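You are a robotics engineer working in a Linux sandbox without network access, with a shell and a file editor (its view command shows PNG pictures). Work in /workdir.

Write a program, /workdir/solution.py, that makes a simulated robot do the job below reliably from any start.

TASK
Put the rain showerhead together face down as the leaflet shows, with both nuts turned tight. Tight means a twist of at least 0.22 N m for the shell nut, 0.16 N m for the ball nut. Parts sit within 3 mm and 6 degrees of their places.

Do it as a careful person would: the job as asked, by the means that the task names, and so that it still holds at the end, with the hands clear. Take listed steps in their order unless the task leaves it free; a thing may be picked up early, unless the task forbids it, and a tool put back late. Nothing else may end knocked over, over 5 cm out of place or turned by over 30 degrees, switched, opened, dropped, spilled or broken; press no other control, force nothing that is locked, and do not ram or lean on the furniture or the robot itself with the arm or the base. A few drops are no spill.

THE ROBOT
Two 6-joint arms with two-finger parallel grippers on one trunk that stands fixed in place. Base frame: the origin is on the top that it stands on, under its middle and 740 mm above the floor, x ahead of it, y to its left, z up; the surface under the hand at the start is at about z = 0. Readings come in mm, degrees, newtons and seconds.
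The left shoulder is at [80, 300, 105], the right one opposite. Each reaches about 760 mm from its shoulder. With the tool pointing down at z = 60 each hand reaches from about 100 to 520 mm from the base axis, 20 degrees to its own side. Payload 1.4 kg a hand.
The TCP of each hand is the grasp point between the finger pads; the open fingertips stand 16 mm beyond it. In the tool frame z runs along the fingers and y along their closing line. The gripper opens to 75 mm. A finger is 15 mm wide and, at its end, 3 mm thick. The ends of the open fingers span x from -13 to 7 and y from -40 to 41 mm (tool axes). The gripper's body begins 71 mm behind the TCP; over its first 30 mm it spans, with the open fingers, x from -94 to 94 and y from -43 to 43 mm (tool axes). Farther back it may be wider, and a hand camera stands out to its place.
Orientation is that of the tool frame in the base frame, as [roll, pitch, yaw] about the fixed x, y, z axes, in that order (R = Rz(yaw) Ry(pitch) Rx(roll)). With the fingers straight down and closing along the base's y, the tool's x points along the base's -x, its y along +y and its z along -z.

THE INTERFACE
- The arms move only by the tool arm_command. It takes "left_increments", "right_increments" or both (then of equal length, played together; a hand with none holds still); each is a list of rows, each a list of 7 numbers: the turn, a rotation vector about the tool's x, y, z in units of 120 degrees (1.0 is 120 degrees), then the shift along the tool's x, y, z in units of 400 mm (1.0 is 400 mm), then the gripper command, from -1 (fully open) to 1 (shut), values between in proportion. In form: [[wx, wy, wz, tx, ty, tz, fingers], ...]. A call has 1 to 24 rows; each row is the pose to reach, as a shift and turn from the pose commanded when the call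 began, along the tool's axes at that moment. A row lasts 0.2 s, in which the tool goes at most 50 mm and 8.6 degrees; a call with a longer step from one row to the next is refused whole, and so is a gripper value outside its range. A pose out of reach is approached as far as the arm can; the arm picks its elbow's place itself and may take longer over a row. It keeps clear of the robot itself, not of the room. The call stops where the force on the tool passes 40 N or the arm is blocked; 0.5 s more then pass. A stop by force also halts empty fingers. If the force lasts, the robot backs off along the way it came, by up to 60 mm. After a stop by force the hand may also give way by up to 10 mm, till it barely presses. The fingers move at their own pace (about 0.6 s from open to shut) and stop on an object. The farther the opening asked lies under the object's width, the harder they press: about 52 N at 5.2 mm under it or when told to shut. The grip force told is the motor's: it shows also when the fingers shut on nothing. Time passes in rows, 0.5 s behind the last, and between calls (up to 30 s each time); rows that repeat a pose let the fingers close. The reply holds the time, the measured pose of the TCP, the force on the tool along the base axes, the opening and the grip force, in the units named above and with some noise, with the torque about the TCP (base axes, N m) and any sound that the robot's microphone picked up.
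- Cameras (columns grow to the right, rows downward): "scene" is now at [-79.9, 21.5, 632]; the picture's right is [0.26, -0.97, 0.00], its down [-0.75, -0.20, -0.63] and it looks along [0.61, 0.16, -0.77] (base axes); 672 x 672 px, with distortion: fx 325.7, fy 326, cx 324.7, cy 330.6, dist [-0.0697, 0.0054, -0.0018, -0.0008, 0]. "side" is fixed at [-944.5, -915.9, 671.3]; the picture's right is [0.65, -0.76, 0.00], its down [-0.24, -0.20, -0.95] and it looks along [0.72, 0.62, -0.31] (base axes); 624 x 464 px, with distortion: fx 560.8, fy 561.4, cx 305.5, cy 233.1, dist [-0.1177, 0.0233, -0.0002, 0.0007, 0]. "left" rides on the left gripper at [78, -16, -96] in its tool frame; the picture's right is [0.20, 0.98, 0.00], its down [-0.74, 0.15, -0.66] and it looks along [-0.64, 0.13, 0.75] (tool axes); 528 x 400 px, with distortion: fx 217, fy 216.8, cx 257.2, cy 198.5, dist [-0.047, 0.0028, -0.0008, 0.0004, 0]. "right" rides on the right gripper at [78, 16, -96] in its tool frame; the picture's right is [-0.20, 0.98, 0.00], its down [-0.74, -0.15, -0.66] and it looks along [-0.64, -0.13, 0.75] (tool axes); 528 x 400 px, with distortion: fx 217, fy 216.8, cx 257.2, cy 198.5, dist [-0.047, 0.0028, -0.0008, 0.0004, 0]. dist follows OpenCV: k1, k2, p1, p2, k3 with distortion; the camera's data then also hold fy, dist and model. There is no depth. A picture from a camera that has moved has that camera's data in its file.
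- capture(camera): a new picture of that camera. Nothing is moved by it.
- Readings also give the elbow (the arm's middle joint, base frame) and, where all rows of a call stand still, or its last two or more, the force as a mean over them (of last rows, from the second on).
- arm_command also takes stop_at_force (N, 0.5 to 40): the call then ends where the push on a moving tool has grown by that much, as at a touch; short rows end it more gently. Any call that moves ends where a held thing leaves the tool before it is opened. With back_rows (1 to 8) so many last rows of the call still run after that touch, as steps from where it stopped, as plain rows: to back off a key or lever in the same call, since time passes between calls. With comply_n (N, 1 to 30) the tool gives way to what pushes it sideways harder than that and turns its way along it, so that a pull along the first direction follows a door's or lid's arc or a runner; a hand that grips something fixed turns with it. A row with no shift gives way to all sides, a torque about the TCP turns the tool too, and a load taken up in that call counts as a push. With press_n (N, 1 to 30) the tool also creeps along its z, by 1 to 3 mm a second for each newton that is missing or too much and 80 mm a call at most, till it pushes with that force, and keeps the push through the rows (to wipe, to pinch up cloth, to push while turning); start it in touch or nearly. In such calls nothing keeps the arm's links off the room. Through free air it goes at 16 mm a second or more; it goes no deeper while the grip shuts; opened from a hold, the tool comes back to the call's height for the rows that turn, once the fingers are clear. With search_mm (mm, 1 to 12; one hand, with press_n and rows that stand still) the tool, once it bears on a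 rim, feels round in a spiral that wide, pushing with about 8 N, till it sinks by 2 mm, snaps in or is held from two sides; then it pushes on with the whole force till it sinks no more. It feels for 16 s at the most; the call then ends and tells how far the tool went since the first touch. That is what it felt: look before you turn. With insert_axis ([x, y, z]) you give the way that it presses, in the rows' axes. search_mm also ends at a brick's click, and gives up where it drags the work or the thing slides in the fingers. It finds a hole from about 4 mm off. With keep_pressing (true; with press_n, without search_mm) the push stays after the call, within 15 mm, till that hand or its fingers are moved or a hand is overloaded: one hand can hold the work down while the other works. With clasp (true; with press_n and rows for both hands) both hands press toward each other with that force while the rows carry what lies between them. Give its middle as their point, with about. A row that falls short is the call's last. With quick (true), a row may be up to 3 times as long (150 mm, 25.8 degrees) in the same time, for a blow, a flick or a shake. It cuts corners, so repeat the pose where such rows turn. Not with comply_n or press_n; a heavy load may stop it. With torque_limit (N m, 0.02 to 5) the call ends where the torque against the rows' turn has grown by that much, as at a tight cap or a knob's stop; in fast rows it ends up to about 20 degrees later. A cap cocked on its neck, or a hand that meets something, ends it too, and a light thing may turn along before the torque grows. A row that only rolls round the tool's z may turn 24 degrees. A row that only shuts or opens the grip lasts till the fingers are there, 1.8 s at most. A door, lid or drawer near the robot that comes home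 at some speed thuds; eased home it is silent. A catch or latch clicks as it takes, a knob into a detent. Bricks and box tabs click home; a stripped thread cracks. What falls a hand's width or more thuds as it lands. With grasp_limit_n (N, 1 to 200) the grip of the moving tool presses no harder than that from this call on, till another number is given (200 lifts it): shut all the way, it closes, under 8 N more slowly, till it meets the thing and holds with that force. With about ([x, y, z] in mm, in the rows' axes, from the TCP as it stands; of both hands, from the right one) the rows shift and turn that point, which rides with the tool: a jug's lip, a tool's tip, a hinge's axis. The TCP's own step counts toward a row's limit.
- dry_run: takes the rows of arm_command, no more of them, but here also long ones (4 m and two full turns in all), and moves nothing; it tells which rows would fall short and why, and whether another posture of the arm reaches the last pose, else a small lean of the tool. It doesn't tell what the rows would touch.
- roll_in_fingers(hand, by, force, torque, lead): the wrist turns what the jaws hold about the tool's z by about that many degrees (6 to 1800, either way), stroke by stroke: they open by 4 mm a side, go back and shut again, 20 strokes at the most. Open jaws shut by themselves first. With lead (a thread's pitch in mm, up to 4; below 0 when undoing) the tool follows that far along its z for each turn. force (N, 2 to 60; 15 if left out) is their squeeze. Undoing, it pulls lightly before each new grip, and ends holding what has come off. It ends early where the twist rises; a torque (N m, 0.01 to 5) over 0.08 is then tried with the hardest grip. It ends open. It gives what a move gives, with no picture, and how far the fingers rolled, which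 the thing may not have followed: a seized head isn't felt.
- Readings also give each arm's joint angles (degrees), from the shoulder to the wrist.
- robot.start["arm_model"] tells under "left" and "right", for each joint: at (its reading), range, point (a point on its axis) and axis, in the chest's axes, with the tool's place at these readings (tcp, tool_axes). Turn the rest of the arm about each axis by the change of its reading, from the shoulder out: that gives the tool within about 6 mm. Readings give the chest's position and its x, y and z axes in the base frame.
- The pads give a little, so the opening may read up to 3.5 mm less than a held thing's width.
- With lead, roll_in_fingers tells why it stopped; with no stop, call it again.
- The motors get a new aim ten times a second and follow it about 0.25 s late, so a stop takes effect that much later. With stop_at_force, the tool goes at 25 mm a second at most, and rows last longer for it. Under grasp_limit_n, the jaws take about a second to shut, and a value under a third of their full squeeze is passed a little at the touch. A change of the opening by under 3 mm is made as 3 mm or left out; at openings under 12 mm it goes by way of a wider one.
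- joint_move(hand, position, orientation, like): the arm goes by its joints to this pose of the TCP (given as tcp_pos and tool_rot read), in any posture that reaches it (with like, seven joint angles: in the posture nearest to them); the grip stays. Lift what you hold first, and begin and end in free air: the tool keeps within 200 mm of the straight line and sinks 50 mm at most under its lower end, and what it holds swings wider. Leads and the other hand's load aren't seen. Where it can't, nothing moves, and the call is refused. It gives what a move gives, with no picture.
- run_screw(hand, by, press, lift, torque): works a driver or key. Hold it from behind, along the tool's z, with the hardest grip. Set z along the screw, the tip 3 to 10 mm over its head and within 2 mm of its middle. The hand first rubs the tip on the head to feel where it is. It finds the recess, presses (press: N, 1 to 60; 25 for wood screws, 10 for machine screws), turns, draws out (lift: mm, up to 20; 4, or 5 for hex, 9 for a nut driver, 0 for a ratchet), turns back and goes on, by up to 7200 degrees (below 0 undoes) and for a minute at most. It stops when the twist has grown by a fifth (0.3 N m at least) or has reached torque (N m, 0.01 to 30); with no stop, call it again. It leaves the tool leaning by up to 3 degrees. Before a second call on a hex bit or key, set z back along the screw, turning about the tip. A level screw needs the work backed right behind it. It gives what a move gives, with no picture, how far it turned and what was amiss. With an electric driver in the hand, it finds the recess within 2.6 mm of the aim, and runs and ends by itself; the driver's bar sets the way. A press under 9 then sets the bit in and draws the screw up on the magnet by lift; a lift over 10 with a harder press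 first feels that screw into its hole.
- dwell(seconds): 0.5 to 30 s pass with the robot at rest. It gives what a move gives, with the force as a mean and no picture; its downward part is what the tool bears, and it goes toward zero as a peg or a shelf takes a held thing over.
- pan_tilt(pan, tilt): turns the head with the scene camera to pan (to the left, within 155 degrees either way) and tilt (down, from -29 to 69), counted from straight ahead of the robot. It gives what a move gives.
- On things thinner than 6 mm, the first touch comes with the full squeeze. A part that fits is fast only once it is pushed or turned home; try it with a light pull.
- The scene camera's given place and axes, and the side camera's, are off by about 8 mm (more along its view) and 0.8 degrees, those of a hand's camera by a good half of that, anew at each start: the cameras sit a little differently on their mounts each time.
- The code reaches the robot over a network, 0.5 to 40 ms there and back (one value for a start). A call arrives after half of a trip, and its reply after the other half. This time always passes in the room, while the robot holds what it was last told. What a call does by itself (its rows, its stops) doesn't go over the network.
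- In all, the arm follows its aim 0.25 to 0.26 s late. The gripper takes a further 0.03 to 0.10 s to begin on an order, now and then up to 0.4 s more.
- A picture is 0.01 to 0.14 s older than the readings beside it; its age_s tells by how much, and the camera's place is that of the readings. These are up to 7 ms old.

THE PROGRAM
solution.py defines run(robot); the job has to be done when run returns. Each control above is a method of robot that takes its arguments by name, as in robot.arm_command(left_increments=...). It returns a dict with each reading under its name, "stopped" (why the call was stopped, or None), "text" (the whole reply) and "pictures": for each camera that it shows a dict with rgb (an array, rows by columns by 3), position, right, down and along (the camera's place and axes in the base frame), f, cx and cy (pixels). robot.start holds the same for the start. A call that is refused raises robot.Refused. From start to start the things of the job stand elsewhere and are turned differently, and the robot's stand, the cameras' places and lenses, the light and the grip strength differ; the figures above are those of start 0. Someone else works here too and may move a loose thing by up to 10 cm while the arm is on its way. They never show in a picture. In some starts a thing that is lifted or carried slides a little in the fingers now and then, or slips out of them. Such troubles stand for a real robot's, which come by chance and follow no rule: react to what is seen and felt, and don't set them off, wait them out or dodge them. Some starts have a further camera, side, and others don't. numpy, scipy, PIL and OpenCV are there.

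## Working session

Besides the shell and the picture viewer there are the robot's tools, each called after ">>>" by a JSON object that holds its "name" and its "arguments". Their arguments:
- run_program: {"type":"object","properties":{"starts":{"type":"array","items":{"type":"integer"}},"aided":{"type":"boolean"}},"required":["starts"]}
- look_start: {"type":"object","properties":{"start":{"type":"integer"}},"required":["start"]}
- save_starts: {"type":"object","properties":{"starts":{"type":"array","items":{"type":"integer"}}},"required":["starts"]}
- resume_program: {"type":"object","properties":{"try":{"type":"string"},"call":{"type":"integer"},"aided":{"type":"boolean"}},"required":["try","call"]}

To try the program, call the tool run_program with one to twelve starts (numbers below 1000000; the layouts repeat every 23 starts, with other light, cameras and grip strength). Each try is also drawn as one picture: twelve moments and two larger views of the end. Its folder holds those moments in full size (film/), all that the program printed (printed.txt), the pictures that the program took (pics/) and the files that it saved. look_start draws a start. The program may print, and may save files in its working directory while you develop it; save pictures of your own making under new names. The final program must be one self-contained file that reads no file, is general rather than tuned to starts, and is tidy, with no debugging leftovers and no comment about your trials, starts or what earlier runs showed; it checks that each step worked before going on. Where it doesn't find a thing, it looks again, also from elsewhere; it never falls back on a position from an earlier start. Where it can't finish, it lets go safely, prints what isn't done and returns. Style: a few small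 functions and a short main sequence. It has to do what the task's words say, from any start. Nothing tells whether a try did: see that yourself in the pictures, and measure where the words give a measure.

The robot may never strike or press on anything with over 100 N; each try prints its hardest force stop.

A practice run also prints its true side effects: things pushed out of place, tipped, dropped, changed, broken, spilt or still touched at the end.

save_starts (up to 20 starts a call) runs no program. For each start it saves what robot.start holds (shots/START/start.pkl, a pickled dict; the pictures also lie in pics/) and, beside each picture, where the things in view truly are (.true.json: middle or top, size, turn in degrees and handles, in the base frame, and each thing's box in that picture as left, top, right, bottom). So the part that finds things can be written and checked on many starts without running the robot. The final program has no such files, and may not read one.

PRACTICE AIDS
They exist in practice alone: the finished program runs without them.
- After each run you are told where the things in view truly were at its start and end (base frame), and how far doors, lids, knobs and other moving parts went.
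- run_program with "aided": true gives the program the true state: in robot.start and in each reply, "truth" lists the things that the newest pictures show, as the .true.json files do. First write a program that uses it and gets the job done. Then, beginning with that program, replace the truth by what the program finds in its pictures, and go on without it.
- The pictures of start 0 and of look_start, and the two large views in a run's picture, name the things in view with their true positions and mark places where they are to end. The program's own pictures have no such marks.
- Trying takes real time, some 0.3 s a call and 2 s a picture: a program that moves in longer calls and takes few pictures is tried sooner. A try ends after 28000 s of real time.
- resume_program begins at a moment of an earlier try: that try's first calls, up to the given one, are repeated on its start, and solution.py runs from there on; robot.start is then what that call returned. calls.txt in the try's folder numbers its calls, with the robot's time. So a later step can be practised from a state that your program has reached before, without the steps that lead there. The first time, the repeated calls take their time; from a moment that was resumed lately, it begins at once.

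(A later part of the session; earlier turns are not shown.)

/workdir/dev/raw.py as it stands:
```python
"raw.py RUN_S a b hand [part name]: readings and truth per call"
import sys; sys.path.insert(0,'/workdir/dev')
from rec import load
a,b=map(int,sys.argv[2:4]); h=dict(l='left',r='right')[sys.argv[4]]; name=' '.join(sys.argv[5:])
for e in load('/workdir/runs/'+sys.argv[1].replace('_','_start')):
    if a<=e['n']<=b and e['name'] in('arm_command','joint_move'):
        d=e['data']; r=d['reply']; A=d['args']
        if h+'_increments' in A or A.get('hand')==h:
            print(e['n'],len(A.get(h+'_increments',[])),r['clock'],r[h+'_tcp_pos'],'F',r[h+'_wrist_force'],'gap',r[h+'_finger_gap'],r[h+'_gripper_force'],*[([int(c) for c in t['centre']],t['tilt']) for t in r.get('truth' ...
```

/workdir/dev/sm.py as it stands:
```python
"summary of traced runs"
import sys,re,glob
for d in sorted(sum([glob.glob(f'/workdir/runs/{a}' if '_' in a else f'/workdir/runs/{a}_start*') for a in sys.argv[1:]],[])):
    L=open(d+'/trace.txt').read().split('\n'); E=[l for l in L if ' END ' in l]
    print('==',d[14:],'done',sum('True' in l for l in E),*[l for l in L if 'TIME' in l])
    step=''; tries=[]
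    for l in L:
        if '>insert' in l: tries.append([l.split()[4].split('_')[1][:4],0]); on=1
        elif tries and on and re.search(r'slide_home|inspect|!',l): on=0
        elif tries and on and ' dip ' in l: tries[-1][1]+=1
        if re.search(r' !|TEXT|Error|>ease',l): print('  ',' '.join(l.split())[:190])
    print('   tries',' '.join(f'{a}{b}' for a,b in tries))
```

>>> {"name": "run_program", "arguments": {"starts": [1001,1002,80,81,82,83,84,85,86,87,88], "aided": true}}

```text
start 1001: the program ran to its end; ended at 1191 s after 959 calls; force stops 0; side effects: none; picture: runs/054_start1001/film.png
truly, at the start (base frame, mm): face plate middle [191.0, 31.0, 38.0], turned 91.0 degrees; nozzle pad middle [259.0, -164.0, 10.0], turned -128.0 degrees; nozzle pad middle [432.0, -319.0, 10.0], turned 112.0 degrees; nozzle pad middle [410.0, 121.0, 10.0], turned 48.0 degrees; nozzle pad middle [264.0, 221.0, 10.0], turned -16.0 degrees; nozzle pad middle [483.0, -136.0, 10.0], turned 69.0 degrees; nozzle pad middle [449.0, -12.0, 10.0], turned 151.0 degrees; jet ring middle [501.0, 297.0, 4.0], turned -59.0 degrees; spreader disc middle [344.0, 409.0, 7.0], turned 101.0 degrees; stem seal middle [520.0, 60.0, 4.0], turned -93.0 degrees; back shell middle [549.0, 572.0, 17.0], turned 1.0 degrees; flow limiter middle [521.0, -30.0, 6.0], turned 154.0 degrees; ball seat middle [124.0, -195.0, 5.0], turned 72.0 degrees; ball joint middle [512.0, 184.0, 20.0], turned 57.0 degrees; inlet strainer middle [398.0, 665.0, 8.0], turned 43.0 degrees; shell nut middle [479.0, 406.0, 5.0], turned 109.0 degrees
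truly, at the end (base frame, mm): face plate middle [232.0, 11.0, 38.0], turned -80.0 degrees; nozzle pad middle [224.0, 60.0, 13.0], turned 101.0 degrees; nozzle pad middle [186.0, 28.0, 13.0], turned 161.0 degrees; nozzle pad middle [241.0, -38.0, 13.0], turned -79.0 degrees; nozzle pad middle [270.0, 43.0, 13.0], turned 41.0 degrees; nozzle pad middle [195.0, -20.0, 13.0], turned -140.0 degrees; nozzle pad middle [279.0, -7.0, 13.0], turned -20.0 degrees; jet ring middle [232.0, 11.0, 7.0], turned 64.0 degrees; spreader disc middle [232.0, 11.0, 19.0], turned -140.0 degrees; stem seal middle [232.0, 11.0, 30.0], turned 71.0 degrees; back shell middle [231.0, 11.0, 31.0], turned 98.0 degrees; flow limiter middle [232.0, 12.0, 74.0], turned 86.0 degrees; ball seat middle [232.0, 12.0, 81.0], turned -4.0 degrees; ball joint middle [232.0, 12.0, 101.0], turned -102.0 degrees; inlet strainer middle [232.0, 11.0, 121.0], turned -64.0 degrees; shell nut middle [232.0, 11.0, 54.0], turned -154.0 degrees
nozzle pad: the nozzle pad has turned in the fingers

start 1002: the program ran to its end; ended at 1397 s after 1132 calls; force stops 0; side effects: none; picture: runs/054_start1002/film.png
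truly, at the start (base frame, mm): face plate middle [418.0, 245.0, 38.0], turned -14.0 degrees; nozzle pad middle [269.0, 127.0, 10.0], turned 145.0 degrees; nozzle pad middle [332.0, -129.0, 10.0], turned 88.0 degrees; nozzle pad middle [211.0, -151.0, 10.0], turned -127.0 degrees; nozzle pad middle [562.0, 162.0, 10.0], turned 153.0 degrees; nozzle pad middle [393.0, -59.0, 10.0], turned -95.0 degrees; nozzle pad middle [522.0, -162.0, 10.0], turned 8.0 degrees; jet ring middle [492.0, -71.0, 4.0], turned 59.0 degrees; spreader disc middle [204.0, 500.0, 7.0], turned 125.0 degrees; stem seal middle [201.0, 232.0, 4.0], turned 120.0 degrees; back shell middle [553.0, 727.0, 17.0], turned 141.0 degrees; flow limiter middle [373.0, -234.0, 6.0], turned -136.0 degrees; ball seat middle [120.0, 149.0, 5.0], turned -25.0 degrees; ball joint middle [408.0, 361.0, 20.0], turned 119.0 degrees; inlet strainer middle [548.0, 304.0, 8.0], turned -42.0 degrees; shell nut middle [227.0, 347.0, 5.0], turned 40.0 degrees
truly, at the end (base frame, mm): face plate middle [229.0, 3.0, 38.0], turned 107.0 degrees; nozzle pad middle [244.0, -45.0, 13.0], turned -73.0 degrees; nozzle pad middle [277.0, -8.0, 13.0], turned -14.0 degrees; nozzle pad middle [263.0, 39.0, 13.0], turned 47.0 degrees; nozzle pad middle [181.0, 13.0, 13.0], turned 167.0 degrees; nozzle pad middle [215.0, 50.0, 13.0], turned 107.0 degrees; nozzle pad middle [194.0, -33.0, 13.0], turned -133.0 degrees; spreader disc middle [228.0, 2.0, 19.0], turned 167.0 degrees; stem seal middle [229.0, 3.0, 30.0], turned -108.0 degrees; back shell middle [228.0, 3.0, 31.0], turned -152.0 degrees; flow limiter middle [229.0, 2.0, 74.0], turned 160.0 degrees; ball seat middle [229.0, 2.0, 81.0], turned 179.0 degrees; ball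 joint middle [229.0, 2.0, 101.0], turned -66.0 degrees; inlet strainer middle [229.0, 2.0, 121.0], turned -97.0 degrees; shell nut middle [229.0, 3.0, 54.0], turned 96.0 degrees; ball nut middle [229.0, 3.0, 83.0], turned 157.0 degrees
nozzle pad: the nozzle pad is not where it was
back shell: the left arm stopped: stopped in row 6 (left hand): the held thing left the tool; the commanded pose is now the measured one
shell nut: the left arm stopped: stopped in row 4 (left hand): the held thing left the tool; the commanded pose is now the measured one

start 80: the program ran to its end; ended at 1335 s after 1089 calls; force stops 0; side effects: none; picture: runs/054_start80/film.png
truly, at the start (base frame, mm): face plate middle [327.0, -167.0, 38.0], turned 9.0 degrees; nozzle pad middle [516.0, -254.0, 10.0], turned -161.0 degrees; nozzle pad middle [226.0, -382.0, 10.0], turned -5.0 degrees; nozzle pad middle [538.0, -583.0, 10.0], turned -90.0 degrees; nozzle pad middle [459.0, -387.0, 10.0], turned -168.0 degrees; nozzle pad middle [379.0, -310.0, 10.0], turned 89.0 degrees; nozzle pad middle [302.0, -578.0, 10.0], turned -83.0 degrees; jet ring middle [322.0, -476.0, 4.0], turned 6.0 degrees; spreader disc middle [140.0, -115.0, 7.0], turned -87.0 degrees; stem seal middle [437.0, -504.0, 4.0], turned -3.0 degrees; back shell middle [472.0, 200.0, 17.0], turned -68.0 degrees; flow limiter middle [544.0, -165.0, 6.0], turned -157.0 degrees; ball seat middle [529.0, -333.0, 5.0], turned -50.0 degrees; ball joint middle [463.0, -87.0, 20.0], turned 4.0 degrees; inlet strainer middle [191.0, 296.0, 8.0], turned 55.0 degrees; shell nut middle [361.0, 21.0, 5.0], turned 168.0 degrees
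truly, at the end (base frame, mm): face plate middle [219.0, 10.0, 38.0], turned -131.0 degrees; nozzle pad middle [252.0, 47.0, 13.0], turned 50.0 degrees; nozzle pad middle [187.0, -28.0, 13.0], turned -131.0 degrees; nozzle pad middle [267.0, 0.0, 13.0], turned -11.0 degrees; nozzle pad middle [204.0, 57.0, 13.0], turned 109.0 degrees; nozzle pad middle [236.0, -37.0, 13.0], turned -71.0 degrees; nozzle pad middle [171.0, 19.0, 13.0], turned 169.0 degrees; jet ring middle [219.0, 10.0, 7.0], turned -74.0 degrees; stem seal middle [219.0, 10.0, 30.0], turned -85.0 degrees; back shell middle [219.0, 9.0, 31.0], turned 64.0 degrees; flow limiter middle [220.0, 10.0, 74.0], turned 141.0 degrees; ball seat middle [219.0, 10.0, 81.0], turned -95.0 degrees; ball joint middle [219.0, 11.0, 101.0], turned -63.0 degrees; inlet strainer middle [219.0, 10.0, 121.0], turned -158.0 degrees; shell nut middle [219.0, 10.0, 54.0], turned -25.0 degrees; ball nut middle [219.0, 10.0, 83.0], turned 161.0 degrees
jet ring: the right arm stopped: stopped in row 10 (right hand): the held thing left the tool; the commanded pose is now the measured one

start 81: the program ran to its end; ended at 1206 s after 965 calls; force stops 0; side effects: none; picture: runs/054_start81/film.png
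truly, at the start (base frame, mm): face plate middle [191.0, 31.0, 38.0], turned 91.0 degrees; nozzle pad middle [259.0, -164.0, 10.0], turned -128.0 degrees; nozzle pad middle [432.0, -319.0, 10.0], turned 112.0 degrees; nozzle pad middle [410.0, 121.0, 10.0], turned 48.0 degrees; nozzle pad middle [264.0, 221.0, 10.0], turned -16.0 degrees; nozzle pad middle [483.0, -136.0, 10.0], turned 69.0 degrees; nozzle pad middle [449.0, -12.0, 10.0], turned 151.0 degrees; jet ring middle [501.0, 297.0, 4.0], turned -59.0 degrees; spreader disc middle [344.0, 409.0, 7.0], turned 101.0 degrees; stem seal middle [520.0, 60.0, 4.0], turned -93.0 degrees; back shell middle [549.0, 572.0, 17.0], turned 1.0 degrees; flow limiter middle [521.0, -30.0, 6.0], turned 154.0 degrees; ball seat middle [124.0, -195.0, 5.0], turned 72.0 degrees; ball joint middle [512.0, 184.0, 20.0], turned 57.0 degrees; inlet strainer middle [398.0, 665.0, 8.0], turned 43.0 degrees; shell nut middle [479.0, 406.0, 5.0], turned 109.0 degrees
truly, at the end (base frame, mm): face plate middle [223.0, 11.0, 38.0], turned -69.0 degrees; nozzle pad middle [174.0, 18.0, 13.0], turned 172.0 degrees; nozzle pad middle [242.0, -35.0, 13.0], turned -69.0 degrees; nozzle pad middle [254.0, 50.0, 13.0], turned 51.0 degrees; nozzle pad middle [192.0, -27.0, 13.0], turned -127.0 degrees; nozzle pad middle [272.0, 4.0, 13.0], turned -9.0 degrees; jet ring middle [223.0, 11.0, 7.0], turned 75.0 degrees; spreader disc middle [223.0, 11.0, 19.0], turned -128.0 degrees; stem seal middle [224.0, 11.0, 30.0], turned 93.0 degrees; back shell middle [223.0, 11.0, 31.0], turned 111.0 degrees; flow limiter middle [224.0, 11.0, 74.0], turned 98.0 degrees; ball seat middle [224.0, 11.0, 81.0], turned 9.0 degrees; ball joint middle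 [224.0, 11.0, 101.0], turned -91.0 degrees; inlet strainer middle [224.0, 11.0, 121.0], turned -77.0 degrees; shell nut middle [223.0, 11.0, 54.0], turned -148.0 degrees; ball nut middle [223.0, 11.0, 83.0], turned -51.0 degrees

start 82: the program ran to its end; ended at 1358 s after 1091 calls; force stops 0; side effects: none; picture: runs/054_start82/film.png
truly, at the start (base frame, mm): face plate middle [418.0, 245.0, 38.0], turned -14.0 degrees; nozzle pad middle [269.0, 127.0, 10.0], turned 145.0 degrees; nozzle pad middle [332.0, -129.0, 10.0], turned 88.0 degrees; nozzle pad middle [211.0, -151.0, 10.0], turned -127.0 degrees; nozzle pad middle [562.0, 162.0, 10.0], turned 153.0 degrees; nozzle pad middle [393.0, -59.0, 10.0], turned -95.0 degrees; nozzle pad middle [522.0, -162.0, 10.0], turned 8.0 degrees; jet ring middle [492.0, -71.0, 4.0], turned 59.0 degrees; spreader disc middle [204.0, 500.0, 7.0], turned 125.0 degrees; stem seal middle [201.0, 232.0, 4.0], turned 120.0 degrees; back shell middle [553.0, 727.0, 17.0], turned 141.0 degrees; flow limiter middle [373.0, -234.0, 6.0], turned -136.0 degrees; ball seat middle [120.0, 149.0, 5.0], turned -25.0 degrees; ball joint middle [408.0, 361.0, 20.0], turned 119.0 degrees; inlet strainer middle [548.0, 304.0, 8.0], turned -42.0 degrees; shell nut middle [227.0, 347.0, 5.0], turned 40.0 degrees
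truly, at the end (base frame, mm): face plate middle [228.0, 10.0, 38.0], turned 110.0 degrees; nozzle pad middle [180.0, 18.0, 13.0], turned 170.0 degrees; nozzle pad middle [246.0, -36.0, 13.0], turned -70.0 degrees; nozzle pad middle [261.0, 48.0, 13.0], turned 49.0 degrees; nozzle pad middle [277.0, 2.0, 13.0], turned -9.0 degrees; nozzle pad middle [212.0, 57.0, 13.0], turned 110.0 degrees; nozzle pad middle [197.0, -28.0, 13.0], turned -131.0 degrees; jet ring middle [228.0, 10.0, 7.0], turned -90.0 degrees; spreader disc middle [228.0, 10.0, 19.0], turned 170.0 degrees; stem seal middle [228.0, 9.0, 30.0], turned -129.0 degrees; back shell middle [228.0, 10.0, 31.0], turned -152.0 degrees; ball seat middle [228.0, 10.0, 81.0], turned -177.0 degrees; ball joint middle [228.0, 10.0, 101.0], turned 20.0 degrees; inlet strainer middle [229.0, 10.0, 121.0], turned -109.0 degrees; shell nut middle [228.0, 10.0, 54.0], turned 101.0 degrees; ball nut middle [228.0, 10.0, 83.0], turned 166.0 degrees
jet ring: the left arm stopped: stopped in row 4 (left hand): the held thing left the tool; the commanded pose is now the measured one
nozzle pad: the nozzle pad is not where it was
ball joint: the ball joint is not where it was

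start 83: the program ran to its end; ended at 1407 s after 1303 calls; force stops 0; side effects: none; picture: runs/054_start83/film.png
truly, at the start (base frame, mm): face plate middle [436.0, 119.0, 38.0], turned -148.0 degrees; nozzle pad middle [332.0, 339.0, 10.0], turned -37.0 degrees; nozzle pad middle [363.0, 236.0, 10.0], turned 61.0 degrees; nozzle pad middle [378.0, -266.0, 10.0], turned 106.0 degrees; nozzle pad middle [325.0, -156.0, 10.0], turned 152.0 degrees; nozzle pad middle [299.0, -35.0, 10.0], turned 110.0 degrees; nozzle pad middle [155.0, -119.0, 10.0], turned 18.0 degrees; jet ring middle [196.0, -11.0, 4.0], turned -116.0 degrees; spreader disc middle [442.0, 438.0, 7.0], turned 11.0 degrees; stem seal middle [116.0, 85.0, 4.0], turned 62.0 degrees; back shell middle [822.0, 379.0, 17.0], turned 140.0 degrees; flow limiter middle [431.0, -35.0, 6.0], turned 148.0 degrees; ball seat middle [72.0, -60.0, 5.0], turned -12.0 degrees; ball joint middle [629.0, 438.0, 20.0], turned -111.0 degrees; inlet strainer middle [674.0, 508.0, 8.0], turned -144.0 degrees; shell nut middle [556.0, 222.0, 5.0], turned 67.0 degrees
truly, at the end (base frame, mm): face plate middle [256.0, 30.0, 38.0], turned 2.0 degrees; nozzle pad middle [230.0, 72.0, 13.0], turned 121.0 degrees; nozzle pad middle [233.0, -14.0, 13.0], turned -118.0 degrees; nozzle pad middle [280.0, 74.0, 13.0], turned 61.0 degrees; nozzle pad middle [306.0, 32.0, 13.0], turned 2.0 degrees; nozzle pad middle [282.0, -12.0, 13.0], turned -59.0 degrees; nozzle pad middle [206.0, 28.0, 13.0], turned -178.0 degrees; jet ring middle [256.0, 30.0, 7.0], turned 62.0 degrees; spreader disc middle [256.0, 29.0, 19.0], turned 122.0 degrees; stem seal middle [257.0, 29.0, 30.0], turned -94.0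 degrees; back shell middle [256.0, 30.0, 31.0], turned -98.0 degrees; flow limiter middle [256.0, 30.0, 74.0], turned 29.0 degrees; ball seat middle [256.0, 30.0, 81.0], turned -179.0 degrees; ball joint middle [256.0, 31.0, 101.0], turned 0.0 degrees; inlet strainer middle [256.0, 31.0, 121.0], turned 137.0 degrees; shell nut middle [256.0, 30.0, 54.0], turned -155.0 degrees
ball seat: the left arm stopped: out of reach
ball joint: the ball joint is not where it was

start 84: the program ran to its end; ended at 1399 s after 1185 calls; force stops 1, the hardest at 48 N; side effects: none; picture: runs/054_start84/film.png
truly, at the start (base frame, mm): face plate middle [327.0, 81.0, 38.0], turned -2.0 degrees; nozzle pad middle [433.0, 256.0, 10.0], turned -163.0 degrees; nozzle pad middle [312.0, -149.0, 10.0], turned 77.0 degrees; nozzle pad middle [274.0, -61.0, 10.0], turned -16.0 degrees; nozzle pad middle [88.0, 95.0, 10.0], turned 70.0 degrees; nozzle pad middle [127.0, -186.0, 10.0], turned -97.0 degrees; nozzle pad middle [464.0, -261.0, 10.0], turned 22.0 degrees; jet ring middle [543.0, 179.0, 4.0], turned 107.0 degrees; spreader disc middle [252.0, 379.0, 7.0], turned -49.0 degrees; stem seal middle [566.0, -182.0, 4.0], turned 99.0 degrees; back shell middle [528.0, 552.0, 17.0], turned 41.0 degrees; flow limiter middle [470.0, 33.0, 6.0], turned -48.0 degrees; ball seat middle [488.0, -60.0, 5.0], turned -54.0 degrees; ball joint middle [609.0, 273.0, 20.0], turned 122.0 degrees; inlet strainer middle [393.0, 378.0, 8.0], turned 55.0 degrees; shell nut middle [591.0, 353.0, 5.0], turned 39.0 degrees
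truly, at the end (base frame, mm): face plate middle [235.0, 5.0, 38.0], turned 147.0 degrees; nozzle pad middle [279.0, 28.0, 13.0], turned 27.0 degrees; nozzle pad middle [232.0, -44.0, 13.0], turned -93.0 degrees; nozzle pad middle [194.0, 33.0, 13.0], turned 148.0 degrees; nozzle pad middle [276.0, -22.0, 13.0], turned -34.0 degrees; nozzle pad middle [237.0, 55.0, 13.0], turned 88.0 degrees; nozzle pad middle [191.0, -16.0, 13.0], turned -153.0 degrees; jet ring middle [235.0, 6.0, 7.0], turned -124.0 degrees; spreader disc middle [234.0, 6.0, 19.0], turned 26.0 degrees; back shell middle [234.0, 6.0, 31.0], turned 132.0 degrees; flow limiter middle [235.0, 5.0, 74.0], turned 176.0 degrees; ball seat middle [235.0, 5.0, 81.0], turned -127.0 degrees; ball joint middle [235.0, 5.0, 101.0], turned -54.0 degrees; inlet strainer middle [235.0, 5.0, 121.0], turned -14.0 degrees; shell nut middle [235.0, 5.0, 54.0], turned 138.0 degrees; ball nut middle [235.0, 5.0, 83.0], turned 129.0 degrees
nozzle pad: the nozzle pad does not sit right
nozzle pad: the nozzle pad does not sit right
back shell: the left arm stopped: stopped in row 6 (left hand): the force on the tool passed its limit at 48 N (the readings are from after the stop); the commanded pose is now the measured one

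start 85: the program ran to its end; ended at 1290 s after 1048 calls; force stops 0; side effects: none; picture: runs/054_start85/film.png
truly, at the start (base frame, mm): face plate middle [441.0, 211.0, 38.0], turned 47.0 degrees; nozzle pad middle [391.0, -45.0, 10.0], turned 157.0 degrees; nozzle pad middle [126.0, -39.0, 10.0], turned -145.0 degrees; nozzle pad middle [274.0, -23.0, 10.0], turned 145.0 degrees; nozzle pad middle [568.0, 116.0, 10.0], turned 36.0 degrees; nozzle pad middle [232.0, 114.0, 10.0], turned 97.0 degrees; nozzle pad middle [241.0, -133.0, 10.0], turned -152.0 degrees; jet ring middle [335.0, 72.0, 4.0], turned 81.0 degrees; spreader disc middle [281.0, 395.0, 7.0], turned -117.0 degrees; stem seal middle [458.0, -72.0, 4.0], turned 124.0 degrees; back shell middle [681.0, 452.0, 17.0], turned -123.0 degrees; flow limiter middle [377.0, -129.0, 6.0], turned -6.0 degrees; ball seat middle [184.0, -194.0, 5.0], turned -174.0 degrees; ball joint middle [609.0, 216.0, 20.0], turned -154.0 degrees; inlet strainer middle [499.0, 360.0, 8.0], turned -30.0 degrees; shell nut middle [270.0, 242.0, 5.0], turned 84.0 degrees
truly, at the end (base frame, mm): face plate middle [234.0, 10.0, 38.0], turned 173.0 degrees; nozzle pad middle [282.0, 5.0, 13.0], turned -6.0 degrees; nozzle pad middle [205.0, -30.0, 13.0], turned -127.0 degrees; nozzle pad middle [214.0, 55.0, 13.0], turned 114.0 degrees; nozzle pad middle [185.0, 15.0, 13.0], turned 174.0 degrees; nozzle pad middle [254.0, -36.0, 13.0], turned -66.0 degrees; nozzle pad middle [263.0, 50.0, 13.0], turned 53.0 degrees; jet ring middle [234.0, 9.0, 7.0], turned -150.0 degrees; spreader disc middle [233.0, 9.0, 19.0], turned -6.0 degrees; stem seal middle [234.0, 10.0, 30.0], turned -36.0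 degrees; back shell middle [234.0, 10.0, 31.0], turned -28.0 degrees; flow limiter middle [233.0, 10.0, 74.0], turned -95.0 degrees; ball seat middle [233.0, 10.0, 81.0], turned 111.0 degrees; ball joint middle [233.0, 10.0, 101.0], turned 47.0 degrees; inlet strainer middle [232.0, 10.0, 121.0], turned -101.0 degrees; shell nut middle [234.0, 10.0, 54.0], turned -146.0 degrees

start 86: the program ran to its end; ended at 1201 s after 996 calls; force stops 0; side effects: none; picture: runs/054_start86/film.png
truly, at the start (base frame, mm): face plate middle [396.0, 81.0, 38.0], turned -76.0 degrees; nozzle pad middle [386.0, -61.0, 10.0], turned -138.0 degrees; nozzle pad middle [199.0, -148.0, 10.0], turned -81.0 degrees; nozzle pad middle [516.0, -52.0, 10.0], turned 120.0 degrees; nozzle pad middle [375.0, 274.0, 10.0], turned 3.0 degrees; nozzle pad middle [212.0, 7.0, 10.0], turned -19.0 degrees; nozzle pad middle [422.0, -166.0, 10.0], turned -167.0 degrees; jet ring middle [518.0, 185.0, 4.0], turned 90.0 degrees; spreader disc middle [168.0, 170.0, 7.0], turned -167.0 degrees; stem seal middle [612.0, -318.0, 4.0], turned 89.0 degrees; back shell middle [275.0, 507.0, 17.0], turned 169.0 degrees; flow limiter middle [426.0, -295.0, 6.0], turned -57.0 degrees; ball seat middle [277.0, -159.0, 5.0], turned -63.0 degrees; ball joint middle [304.0, 237.0, 20.0], turned -53.0 degrees; inlet strainer middle [228.0, 332.0, 8.0], turned -21.0 degrees; shell nut middle [557.0, 84.0, 5.0], turned -38.0 degrees
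truly, at the end (base frame, mm): face plate middle [238.0, 5.0, 38.0], turned 64.0 degrees; nozzle pad middle [260.0, 49.0, 13.0], turned 62.0 degrees; nozzle pad middle [265.0, -37.0, 13.0], turned -55.0 degrees; nozzle pad middle [189.0, 2.0, 13.0], turned -176.0 degrees; nozzle pad middle [211.0, 47.0, 13.0], turned 124.0 degrees; jet ring middle [237.0, 5.0, 7.0], turned -147.0 degrees; spreader disc middle [238.0, 5.0, 19.0], turned -56.0 degrees; stem seal middle [238.0, 5.0, 30.0], turned -32.0 degrees; back shell middle [238.0, 5.0, 31.0], turned -129.0 degrees; flow limiter middle [238.0, 5.0, 74.0], turned -111.0 degrees; ball seat middle [238.0, 5.0, 81.0], turned -153.0 degrees; ball joint middle [238.0, 5.0, 101.0], turned 131.0 degrees; inlet strainer middle [237.0, 5.0, 121.0], turned -114.0 degrees; shell nut middle [238.0, 5.0, 54.0], turned 79.0 degrees; ball nut middle [238.0, 5.0, 83.0], turned -21.0 degrees
ball joint: the ball joint does not sit right

start 87: the program ran to its end; ended at 1331 s after 1089 calls; force stops 0; side effects: none; picture: runs/054_start87/film.png
truly, at the start (base frame, mm): face plate middle [297.0, 252.0, 38.0], turned 179.0 degrees; nozzle pad middle [429.0, -8.0, 10.0], turned -165.0 degrees; nozzle pad middle [247.0, 20.0, 10.0], turned 160.0 degrees; nozzle pad middle [536.0, -122.0, 10.0], turned 158.0 degrees; nozzle pad middle [420.0, -115.0, 10.0], turned 47.0 degrees; nozzle pad middle [461.0, 116.0, 10.0], turned -28.0 degrees; nozzle pad middle [346.0, 7.0, 10.0], turned 79.0 degrees; jet ring middle [386.0, 439.0, 4.0], turned -130.0 degrees; spreader disc middle [117.0, 486.0, 7.0], turned -136.0 degrees; stem seal middle [442.0, 325.0, 4.0], turned -74.0 degrees; back shell middle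 [440.0, 711.0, 17.0], turned -2.0 degrees; flow limiter middle [539.0, 317.0, 6.0], turned -93.0 degrees; ball seat middle [75.0, 160.0, 5.0], turned -150.0 degrees; ball joint middle [277.0, 461.0, 20.0], turned 157.0 degrees; inlet strainer middle [119.0, 616.0, 8.0], turned -132.0 degrees; shell nut middle [386.0, 565.0, 5.0], turned -9.0 degrees
truly, at the end (base frame, mm): face plate middle [239.0, 1.0, 38.0], turned -62.0 degrees; nozzle pad middle [288.0, 0.0, 13.0], turned -2.0 degrees; nozzle pad middle [216.0, 46.0, 13.0], turned 118.0 degrees; nozzle pad middle [262.0, -42.0, 13.0], turned -62.0 degrees; nozzle pad middle [264.0, 43.0, 13.0], turned 58.0 degrees; nozzle pad middle [212.0, -41.0, 13.0], turned -122.0 degrees; jet ring middle [239.0, 1.0, 7.0], turned -48.0 degrees; spreader disc middle [238.0, 1.0, 19.0], turned -123.0 degrees; stem seal middle [239.0, 1.0, 30.0], turned 20.0 degrees; back shell middle [239.0, 2.0, 31.0], turned 53.0 degrees; ball seat middle [239.0, 1.0, 81.0], turned 89.0 degrees; ball joint middle [239.0, 1.0, 101.0], turned -69.0 degrees; inlet strainer middle [239.0, 1.0, 121.0], turned 71.0 degrees; shell nut middle [239.0, 1.0, 54.0], turned 60.0 degrees; ball nut middle [239.0, 1.0, 83.0], turned 40.0 degrees; leaflet middle [666.0, 424.0, 133.0], turned -88.0 degrees
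jet ring: the left arm stopped: out of reach

start 88: the program ran to its end; ended at 1498 s after 1182 calls; force stops 0; side effects: none; picture: runs/054_start88/film.png
truly, at the start (base frame, mm): face plate middle [536.0, 242.0, 38.0], turned 54.0 degrees; nozzle pad middle [438.0, 357.0, 10.0], turned 43.0 degrees; nozzle pad middle [391.0, 175.0, 10.0], turned -131.0 degrees; nozzle pad middle [149.0, -79.0, 10.0], turned -75.0 degrees; nozzle pad middle [342.0, 105.0, 10.0], turned -18.0 degrees; nozzle pad middle [78.0, 155.0, 10.0], turned -87.0 degrees; nozzle pad middle [391.0, -211.0, 10.0], turned -15.0 degrees; jet ring middle [473.0, 101.0, 4.0], turned -58.0 degrees; spreader disc middle [224.0, 473.0, 7.0], turned 141.0 degrees; stem seal middle [404.0, 19.0, 4.0], turned -9.0 degrees; back shell middle [740.0, 480.0, 17.0], turned -79.0 degrees; flow limiter middle [371.0, -77.0, 6.0], turned -68.0 degrees; ball seat middle [275.0, -27.0, 5.0], turned 80.0 degrees; ball joint middle [604.0, 118.0, 20.0], turned 39.0 degrees; inlet strainer middle [386.0, 319.0, 8.0], turned -6.0 degrees; shell nut middle [689.0, 328.0, 5.0], turned 68.0 degrees
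truly, at the end (base frame, mm): face plate middle [232.0, 12.0, 38.0], turned -179.0 degrees; nozzle pad middle [183.0, 11.0, 13.0], turned -179.0 degrees; nozzle pad middle [259.0, -31.0, 13.0], turned -58.0 degrees; nozzle pad middle [257.0, 55.0, 13.0], turned 60.0 degrees; nozzle pad middle [207.0, 53.0, 13.0], turned 121.0 degrees; nozzle pad middle [282.0, 12.0, 13.0], turned 1.0 degrees; nozzle pad middle [209.0, -31.0, 13.0], turned -119.0 degrees; jet ring middle [232.0, 12.0, 7.0], turned 82.0 degrees; spreader disc middle [232.0, 12.0, 19.0], turned -119.0 degrees; stem seal middle [232.0, 11.0, 30.0], turned 158.0 degrees; back shell middle [232.0, 12.0, 31.0], turned 24.0 degrees; flow limiter middle [233.0, 12.0, 74.0], turned 151.0 degrees; ball seat middle [233.0, 12.0, 81.0], turned -28.0 degrees; ball joint middle [233.0, 12.0, 101.0], turned -108.0 degrees; inlet strainer middle [233.0, 12.0, 121.0], turned -96.0 degrees; shell nut middle [232.0, 12.0, 54.0], turned -179.0 degrees
flow limiter: the right arm stopped: stopped in row 21 (right hand): the held thing left the tool; the commanded pose is now the measured one
ball seat: the ball seat does not sit right
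```

```bash
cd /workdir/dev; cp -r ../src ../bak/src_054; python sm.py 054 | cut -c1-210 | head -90
```

```text
== 054_start1001 done 16  959 1189 TIME real 2053.06 cpu 72.91
   337 363 !insert Trouble('the nozzle pad has turned in the fingers')
   tries ring1 pad1 pad1 pad1 pad1 pad1 pad0 pad1 disc1 seal1 shel1 nut1 limi1 seat1 join1 nut1 stra1
== 054_start1002 done 16 1132 1396 TIME real 2273.47 cpu 85.59
   183 207 !take_hold Trouble('the nozzle pad is not where it was')
   537 611 TEXT stopped in row 6 (left hand): the held thing left the tool; the commanded pose is now the measured one
   538 612 !travel Trouble('the left arm stopped: stopped in row 6 (left hand): the held thing left the tool; the commanded pose is now the measured one')
   668 772 TEXT stopped in row 4 (left hand): the held thing left the tool; the commanded pose is now the measured one
   669 773 !fit Trouble('the left arm stopped: stopped in row 4 (left hand): the held thing left the tool; the commanded pose is now the measured one')
   tries ring2 pad1 pad1 pad1 pad1 pad1 pad1 disc1 seal1 shel1 nut1 limi1 seat1 join1 nut1 stra1
== 054_start80 done 16 1089 1334 TIME real 2204.61 cpu 79.12
   157 186 TEXT stopped in row 10 (right hand): the held thing left the tool; the commanded pose is now the measured one
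   158 187 !slide_home Trouble('the right arm stopped: stopped in row 10 (right hand): the held thing left the tool; the commanded pose is now the measured one')
   tries ring2 ring1 pad1 pad1 pad1 pad1 pad1 pad1 disc1 seal1 shel1 nut1 limi1 seat1 join1 nut1 stra1
== 054_start81 done 16  965 1204 TIME real 2094.23 cpu 73.04
   tries ring1 pad1 pad1 pad1 pad1 pad1 pad1 disc1 seal1 shel1 nut1 limi1 seat1 join1 nut1 stra1
== 054_start82 done 16 1091 1357 TIME real 2243.39 cpu 86.61
   85 106 TEXT stopped in row 4 (left hand): the held thing left the tool; the commanded pose is now the measured one
   86 107 !move Trouble('the left arm stopped: stopped in row 4 (left hand): the held thing left the tool; the commanded pose is now the measured one')
   337 379 !take_hold Trouble('the nozzle pad is not where it was')
   838 1005 !take_hold Trouble('the ball joint is not where it was')
   tries ring1 pad1 pad1 pad1 pad1 pad1 pad1 disc1 seal1 shel1 nut1 limi1 seat1 join1 nut1 stra1
== 054_start83 done 16 1303 1406 TIME real 2333.32 cpu 84.28
   888 946 TEXT left hand out of reach, approached as far as the arm can: row 5 (row 5: the arm would meet the robot's body; short by 7.0 mm and 0.0 degrees)
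   889 947 !poise Trouble('the left arm stopped: out of reach')
   1023 1027 !take_hold Trouble('the ball joint is not where it was')
   tries ring1 pad1 pad1 pad1 pad1 pad1 pad1 disc1 seal1 shel1 nut1 limi1 seat1 join1 nut1 stra1
== 054_start84 done 16 1185 1398 TIME real 2263.17 cpu 81.31
   318 318 !fit Trouble('the nozzle pad does not sit right')
   336 336 >ease_home nozzle_pad nozzle_pad
   367 367 !fit Trouble('the nozzle pad does not sit right')
   678 711 TEXT stopped in row 6 (left hand): the force on the tool passed its limit at 48 N (the readings are from after the stop); the commanded pose is now the measured one
   679 712 !press Trouble('the left arm stopped: stopped in row 6 (left hand): the force on the tool passed its limit at 48 N (the readings are from after the stop); the commanded pose is now t
   tries ring2 pad1 pad1 pad1 pad1 pad1 pad1 pad1 disc1 seal1 shel1 shel1 nut1 limi1 seat1 join1 nut1 stra1
== 054_start85 done 16 1048 1289 TIME real 2170.40 cpu 78.51
   tries ring1 pad1 pad1 pad1 pad1 pad1 pad1 disc1 seal1 shel1 nut1 limi1 seat1 join1 nut1 stra1
== 054_start86 done 16  996 1200 TIME real 2038.82 cpu 71.98
   789 927 !fit Trouble('the ball joint does not sit right')
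   tries ring1 pad1 pad1 pad1 pad1 pad1 pad1 disc1 seal1 shel1 nut1 limi1 seat1 join1 nut1 stra1
== 054_start87 done 16 1089 1330 TIME real 2189.89 cpu 80.77
   155 185 TEXT left hand out of reach, approached as far as the arm can: row 6 (row 6: the arm would meet the other arm; short by 3.0 mm and 4.0 degrees)
   156 186 !slide_home Trouble('the left arm stopped: out of reach')
   tries ring1 ring1 pad1 pad1 pad1 pad1 pad1 pad1 disc1 seal1 shel1 nut1 limi1 seat1 join1 nut1 stra1
== 054_start88 done 16 1182 1497 TIME real 2340.67 cpu 92.68
   777 950 TEXT stopped in row 21 (right hand): the held thing left the tool; the commanded pose is now the measured one
   778 951 !travel Trouble('the right arm stopped: stopped in row 21 (right hand): the held thing left the tool; the commanded pose is now the measured one')
   940 1167 !fit Trouble('the ball seat does not sit right')
   tries ring1 pad1 pad1 pad1 pad1 pad1 pad1 disc1 seal1 shel1 nut1 limi1 seat1 join1 nut1 stra1
```

```bash
cd /workdir/dev && X=zzz ./T 054_84 655 700 230 | head -44
```

```text
 655 685 shut L 40 [1] 40.70 33.20
 655 685 take_hold = L [14]
 657 686 load 0.78/2/160 [1.5 0.9 0.3 -0.1 -0.3 0.2]
 660 696 travel L [222.8 3.7 131.5] [3] [-3.8 3.2 -0.4]
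 662 698 travel R [342.8 -167.9 120.7] [2] [0.6 -0.8 0.4]
 662 698 watch R 55.50 [2] [48.9 -276.1 151.1]
 663 698 look L faplat:0.70/1 #spdisc:0.96/0/c0.3
 663 698 load 0.78/0/156 [-0.1 0. 0.1 -0.1 0.2 0.1]
 664 698 look R faplat:0.79/2 nopad:0.83/1/c0.7 #nopad:0.77/1/c0.4 nopad:0.71/1/c0.6 nopad:0.73/5 nopad:0.91/0/c0.6 spdisc:0.85/2/c0.6 stseal:0.76/0 bashel:0.77/2
 664 698 >insert L back_shell 300
 665 700 poise L [222.6 3. 96.8] [13.2 0.1 39.3] 4 3 [1] [4.3 0.3 -0.4]
 666 700 look L faplat:0.63/3 spdisc:0.74/1/c0.7
 666 700 load 0.77/0/156 [-0. -0. 0.1 -0.1 0.2 0. ]
 667 700 look R faplat:0.76/3 #nopad:0.79/1/c0.3 nopad:0.76/4/c0.5 nopad:0.77/4 #spdisc:0.86/1/c0.3 stseal:0.62/2/c0.6 bashel:0.78/7
 670 704 poise L [222.8 3.4 97. ] [13.1 0.1 39.5] 4 0.25 [3] [3.8 0.1 0.1]
 671 706 dip L [222.8 3.4 97. ] [13.1 0.1 39.5] 9 = -8.10 [1] [-8.4 0.7 0. ] [-0.7 0.3 0.4] back shell: est [225.7 -0.1 64.7] tilt 2.0 true [225 -2 65] y-43 t2
 672 706 look L #faplat:0.32/2 #spdisc:0.58/1/c0.5
 672 706 load 0.83/0/155 [-0.2 -0.1 0.1 -0. 0.2 -0. ]
 673 706 look R faplat:0.79/1 #nopad:0.73/3/c0.3 nopad:0.75/5/c0.5 nopad:0.64/3/c0.6 #spdisc:0.80/4/c0.2 bashel:0.86/5
 673 706 >slide_home L back_shell 300
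 675 708 look L faplat:0.60/2
 675 708 load 0.76/0/125 [-0.1 -0.1 0.2 -0. 0.1 -0. ]
 676 708 look R faplat:0.72/4 #spdisc:0.37/17/c0.0 bashel:0.84/3
 678 711 TEXT stopped in row 6 (left hand): the force on the tool passed its limit at 48 N (the readings are from after the stop); the commanded pose is now the measured one
 679 712 !press Trouble('the left arm stopped: stopped in row 6 (left hand): the force on the tool passed its limit at 48 N (the readings are from after the stop); the commanded pose is now the measured one')
 679 712 >recover . back_shell
 682 715 travel R [249.3 -316.6 140. ] [2] [-2.7 -0.8 8.3]
 683 718 >set_down L [320. 210.5 0. ]
 684 722 travel L [315.3 211.8 66.3] [1] [0. 0.7 0.5]
 685 722 load 0.77/11/154 0.76/1/154 [-2.1 -1.2 -0.5 -0.4 0.8 0.5]
 686 724 poise L [316.9 211.3 41.7] [15.4 0.1 38.9] 6 5 [1] [8.2 -2.5 0.1]
 687 725 dip L [316.9 211.3 41.7] [15.4 0.1 38.9] 2 = 0.29 [1] [0.7 -1.7 0.3] [-4.6 2.3 2.6] back shell: est [318.9 211.1 17.4] tilt 0.4 true [319 209 17] y-3 t0
 691 730 look L bashel:0.77/1
 693 731 travel L [249.3 316.6 140. ] [2] [-1.3 1.8 -1.1]
 695 731 look S spdisc:0.94/16/c0.8
 695 731 >search .
 695 731 >fit back_shell back_shell
 696 731 choose_grasp back_shell (15,25,0,35,-10) . = (8.36,-19.07,15,L) [1]
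 696 731 >take_hold back_shell (8.36,-19.07,15,L)
 698 735 travel L [315.7 211.3 80.5] [2] [3.8 -3.3 1.9]
 700 736 look L instra:0.97/0
 700 736 look L bashel:0.74/0
```

```bash
cd /workdir/dev && ./T 054_84 290 420 210 | grep -v "travel\|watch\|look S" | head -70
```

```text
 292 295 look R faplat:0.75/1 jering:0.65/9 nopad:0.92/24 nopad:0.81/12
 292 295 load 0.75/2/54 [0. -0. -0.3 -0.5 -0.2 -0.1]
 293 295 look L faplat:0.56/4 jering:0.70/0 nopad:0.70/4 nopad:0.74/1 #nopad:0.35/7
 293 295 >insert R nozzle_pad 0
 295 296 look R faplat:0.67/3 jering:0.75/4 nopad:0.93/7 nopad:0.83/9
 295 296 load 0.80/4/54 [0.1 -0.1 -0.3 -0.7 -0.1 -0.1]
 296 296 look L faplat:0.52/1 jering:0.81/1 nopad:0.72/2 nopad:0.77/1 nopad:0.77/13
 303 305 dip R [273.3 -22. 33.9] [-1.4 0. 25. ] 8 = -4.15 [1] [-4.4 -0.2 -0.3] [-4.9 -5.8 2.1] nozzle pad: est [271.6 -25.2 14.5] tilt 0.7 true [274 -25 15] y-21 t4
 304 305 look R faplat:0.68/2 jering:0.71/4 nopad:0.85/6
 304 305 load 0.79/9/38 [1.2 -0. 0.6 0.6 -0.7 -0.2]
 305 305 look L faplat:0.61/1 jering:0.82/1 nopad:0.72/1 nopad:0.79/1 nopad:0.77/2/c0.6
 305 305 >slide_home R nozzle_pad 0
 308 309 press R [272.8 -20.7 27.3] [-1.8 -1.2 24.4] 7 = 1.83 [2] [2.2 -1.8 -0.9] nozzle pad: est [272.4 -24.7 15.4] tilt 0.4 true [274 -25 15] y-22 t4
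 309 309 look R faplat:0.60/2 jering:0.72/6 nopad:0.92/7 nopad:0.83/9
 309 309 load 0.71/11/39 0.77/7/39 [0.4 0.3 2.5 4.4 -1.7 0.1]
 310 309 look L faplat:0.58/1 jering:0.75/1 nopad:0.66/2 nopad:0.81/1 nopad:0.72/8/c0.7
 313 314 press R [272.8 -21.4 27.8] [-3.2 -1.7 24.8] 11 = 1.12 [2] [4.6 2.3 -0.4] nozzle pad: est [274.6 -21.8 16.3] tilt 0.7 true [276 -22 16] y-21 t7
 315 316 >inspect R nozzle_pad nozzle_pad
 317 318 look R faplat:0.77/3 jering:0.67/12 nopad:0.76/11 nopad:0.79/4
 318 318 look L faplat:0.56/1 jering:0.79/0 nopad:0.58/2 nopad:0.83/1
 318 318 find_in_place nozzle_pad nozzle_pad [0] (1.38,5.25,3.09) TRUE r 50.0 z [2.0, 31.0] y-21 t6 plate [229.0, -5.0] y-23
 318 318 !fit Trouble('the nozzle pad does not sit right')
 318 318 >recover . nozzle_pad
 331 331 look R faplat:0.75/2 jering:0.91/0 nopad:0.85/2 nopad:0.86/4
 332 331 look L faplat:0.76/3 jering:0.84/1 nopad:0.70/0 nopad:0.78/1
 332 331 find_in_place nozzle_pad nozzle_pad [0] (3.22,4.40,6.17) TRUE r 50.0 z [2.0, 31.0] y-21 t6 plate [229.0, -5.0] y-23
 332 331 >search .
 336 336 >fit nozzle_pad nozzle_pad
 336 336 >ease_home nozzle_pad nozzle_pad
 337 336 choose_grasp nozzle_pad (15,25,0) . = (12.28,67.62,15,R) [1]
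 337 336 >take_hold nozzle_pad (12.28,67.62,15,R)
 341 340 look R faplat:0.73/6 jering:0.75/2 nopad:0.85/2 nopad:0.93/9
 341 340 look R nopad:0.87/2
 344 343 look R nopad:0.74/1
 349 349 dip R [272. -25.1 35.5] [1.2 0. 16. ] = 0.42 [1] [0.4 0.3 0.4] [-0.8 -3.1 1.7] 
 350 352 shut R 6 [1] 12.50 3.60
 350 352 take_hold = R [13]
 353 354 look R faplat:0.73/0 jering:0.83/1 nopad:0.85/6 nopad:0.82/3
 353 354 load 0.70/4/46 [-0.2 0.4 0.7 0.3 3.4 -0.9]
 354 354 look L faplat:0.55/2 jering:0.69/1 nopad:0.75/4 nopad:0.72/1 nopad:0.83/17/c0.8
 354 354 >slide_home R nozzle_pad 0.00
 357 359 press R [269.7 -24.1 30.5] [1.4 0.1 27.8] 7 = 2.65 [2] [3.3 1.7 2.5] nozzle pad: est [272.4 -17.9 15.7] tilt 0.7 true [273 -18 17] y-18 t7
 358 359 look R faplat:0.64/0 jering:0.73/1 nopad:0.79/6 nopad:0.86/4
 358 359 load 0.79/18/37 0.65/12/37 0.65/8/37 [-0.5 6.7 -2.9 7.7 1. 2. ]
 359 359 look L faplat:0.57/1 jering:0.66/0 nopad:0.65/4 nopad:0.74/1 nopad:0.72/14/c0.8
 362 364 press R [270.2 -24.1 30.8] [-1.8 1.5 28. ] 11 = -0.67 [2] [0.7 4.7 2.8] nozzle pad: est [273.4 -15.7 12.8] tilt 1.1 true [275 -17 17] y-12 t12
 364 365 >inspect R nozzle_pad nozzle_pad
 366 367 look R faplat:0.68/8 jering:0.84/3 nopad:0.76/6 nopad:0.83/7
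 367 367 look L faplat:0.62/1 jering:0.74/1 nopad:0.61/3 nopad:0.76/1
 367 367 find_in_place nozzle_pad nozzle_pad [0] (4.11,5.15,0.99) TRUE r 49.5 z [2.0, 32.0] y-12 t7 plate [225.0, -2.0] y-23
 367 367 !fit Trouble('the nozzle pad does not sit right')
 367 367 >recover . nozzle_pad
 381 383 look R faplat:0.80/1 jering:0.87/0 nopad:0.80/2 nopad:0.90/4
 382 383 look L faplat:0.78/2 jering:0.77/0 nopad:0.68/1 nopad:0.79/1
 382 383 find_in_place nozzle_pad nozzle_pad [0] (4.59,4.64,2.24) TRUE r 49.5 z [2.0, 32.0] y-12 t7 plate [225.0, -2.0] y-23
 382 383 >search .
 386 388 >fit nozzle_pad nozzle_pad
 392 388 choose_grasp nozzle_pad (15,25,0,35,-10) . = (30.35,3.95,15,L) [6]
 392 388 >take_hold nozzle_pad (30.35,3.95,15,L)
 396 392 look L faplat:0.68/3 jering:0.59/3 nopad:0.82/2 nopad:0.88/8
 396 392 look L nopad:0.74/5
 398 394 look L nopad:0.88/2
 400 397 dip L [270.3 -12. 33.9] [1.2 0. 16. ] = 1.35 [1] [1.4 0.6 -0.3] [-1.1 1.5 1.5] 
 401 400 shut L 6 [1] 12.70 3.80
 401 400 take_hold = L [9]
 403 401 load 0.80/9/52 [-1.1 0.2 -0.4 1.2 3. 5.3]
 408 410 look L faplat:0.68/2 jering:0.72/2 nopad:0.89/5 nopad:0.95/7
 408 410 load 0.76/1/45 [0.2 0.1 0. -0.1 0.1 0.2]
 409 410 look R faplat:0.66/4 nopad:0.89/4 nopad:0.76/8
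 409 410 >insert L nozzle_pad 300
```

```bash
cd /workdir/dev && python raw.py 054_84 671 683 l back shell | cut -c1-200; python see.py 054_start84 675:all 676:shell 304:all 305:plate size=380 pad=1.2
```

```text
671 5 705.6 [223.9, 3.1, 90.1] F [-0.7, 0.3, 0.4] gap 40.7 33.8 ([225, -2, 65], 2)
674 6 707.6 [222.9, 2.3, 64.6] F [4.2, -4.6, 1.2] gap 40.7 33.1 ([225, -2, 39], 1)
677 5 709.4 [223.8, 2.0, 56.9] F [1.9, -3.4, 3.7] gap 40.7 34.0 ([226, -3, 32], 0)
678 6 711.0 [228.5, -4.7, 57.4] F [1.0, -1.3, -0.8] gap 40.9 35.1 ([230, -8, 32], 0)
679 0 711.8 [228.8, -4.9, 57.5] F [0.1, -0.7, -0.5] gap 40.9 34.5 ([230, -8, 32], 0)
683 12 718.4 [231.6, -1.8, 159.0] F [-2.5, 4.0, -6.1] gap 40.9 34.8 ([231, -8, 133], 0)
```

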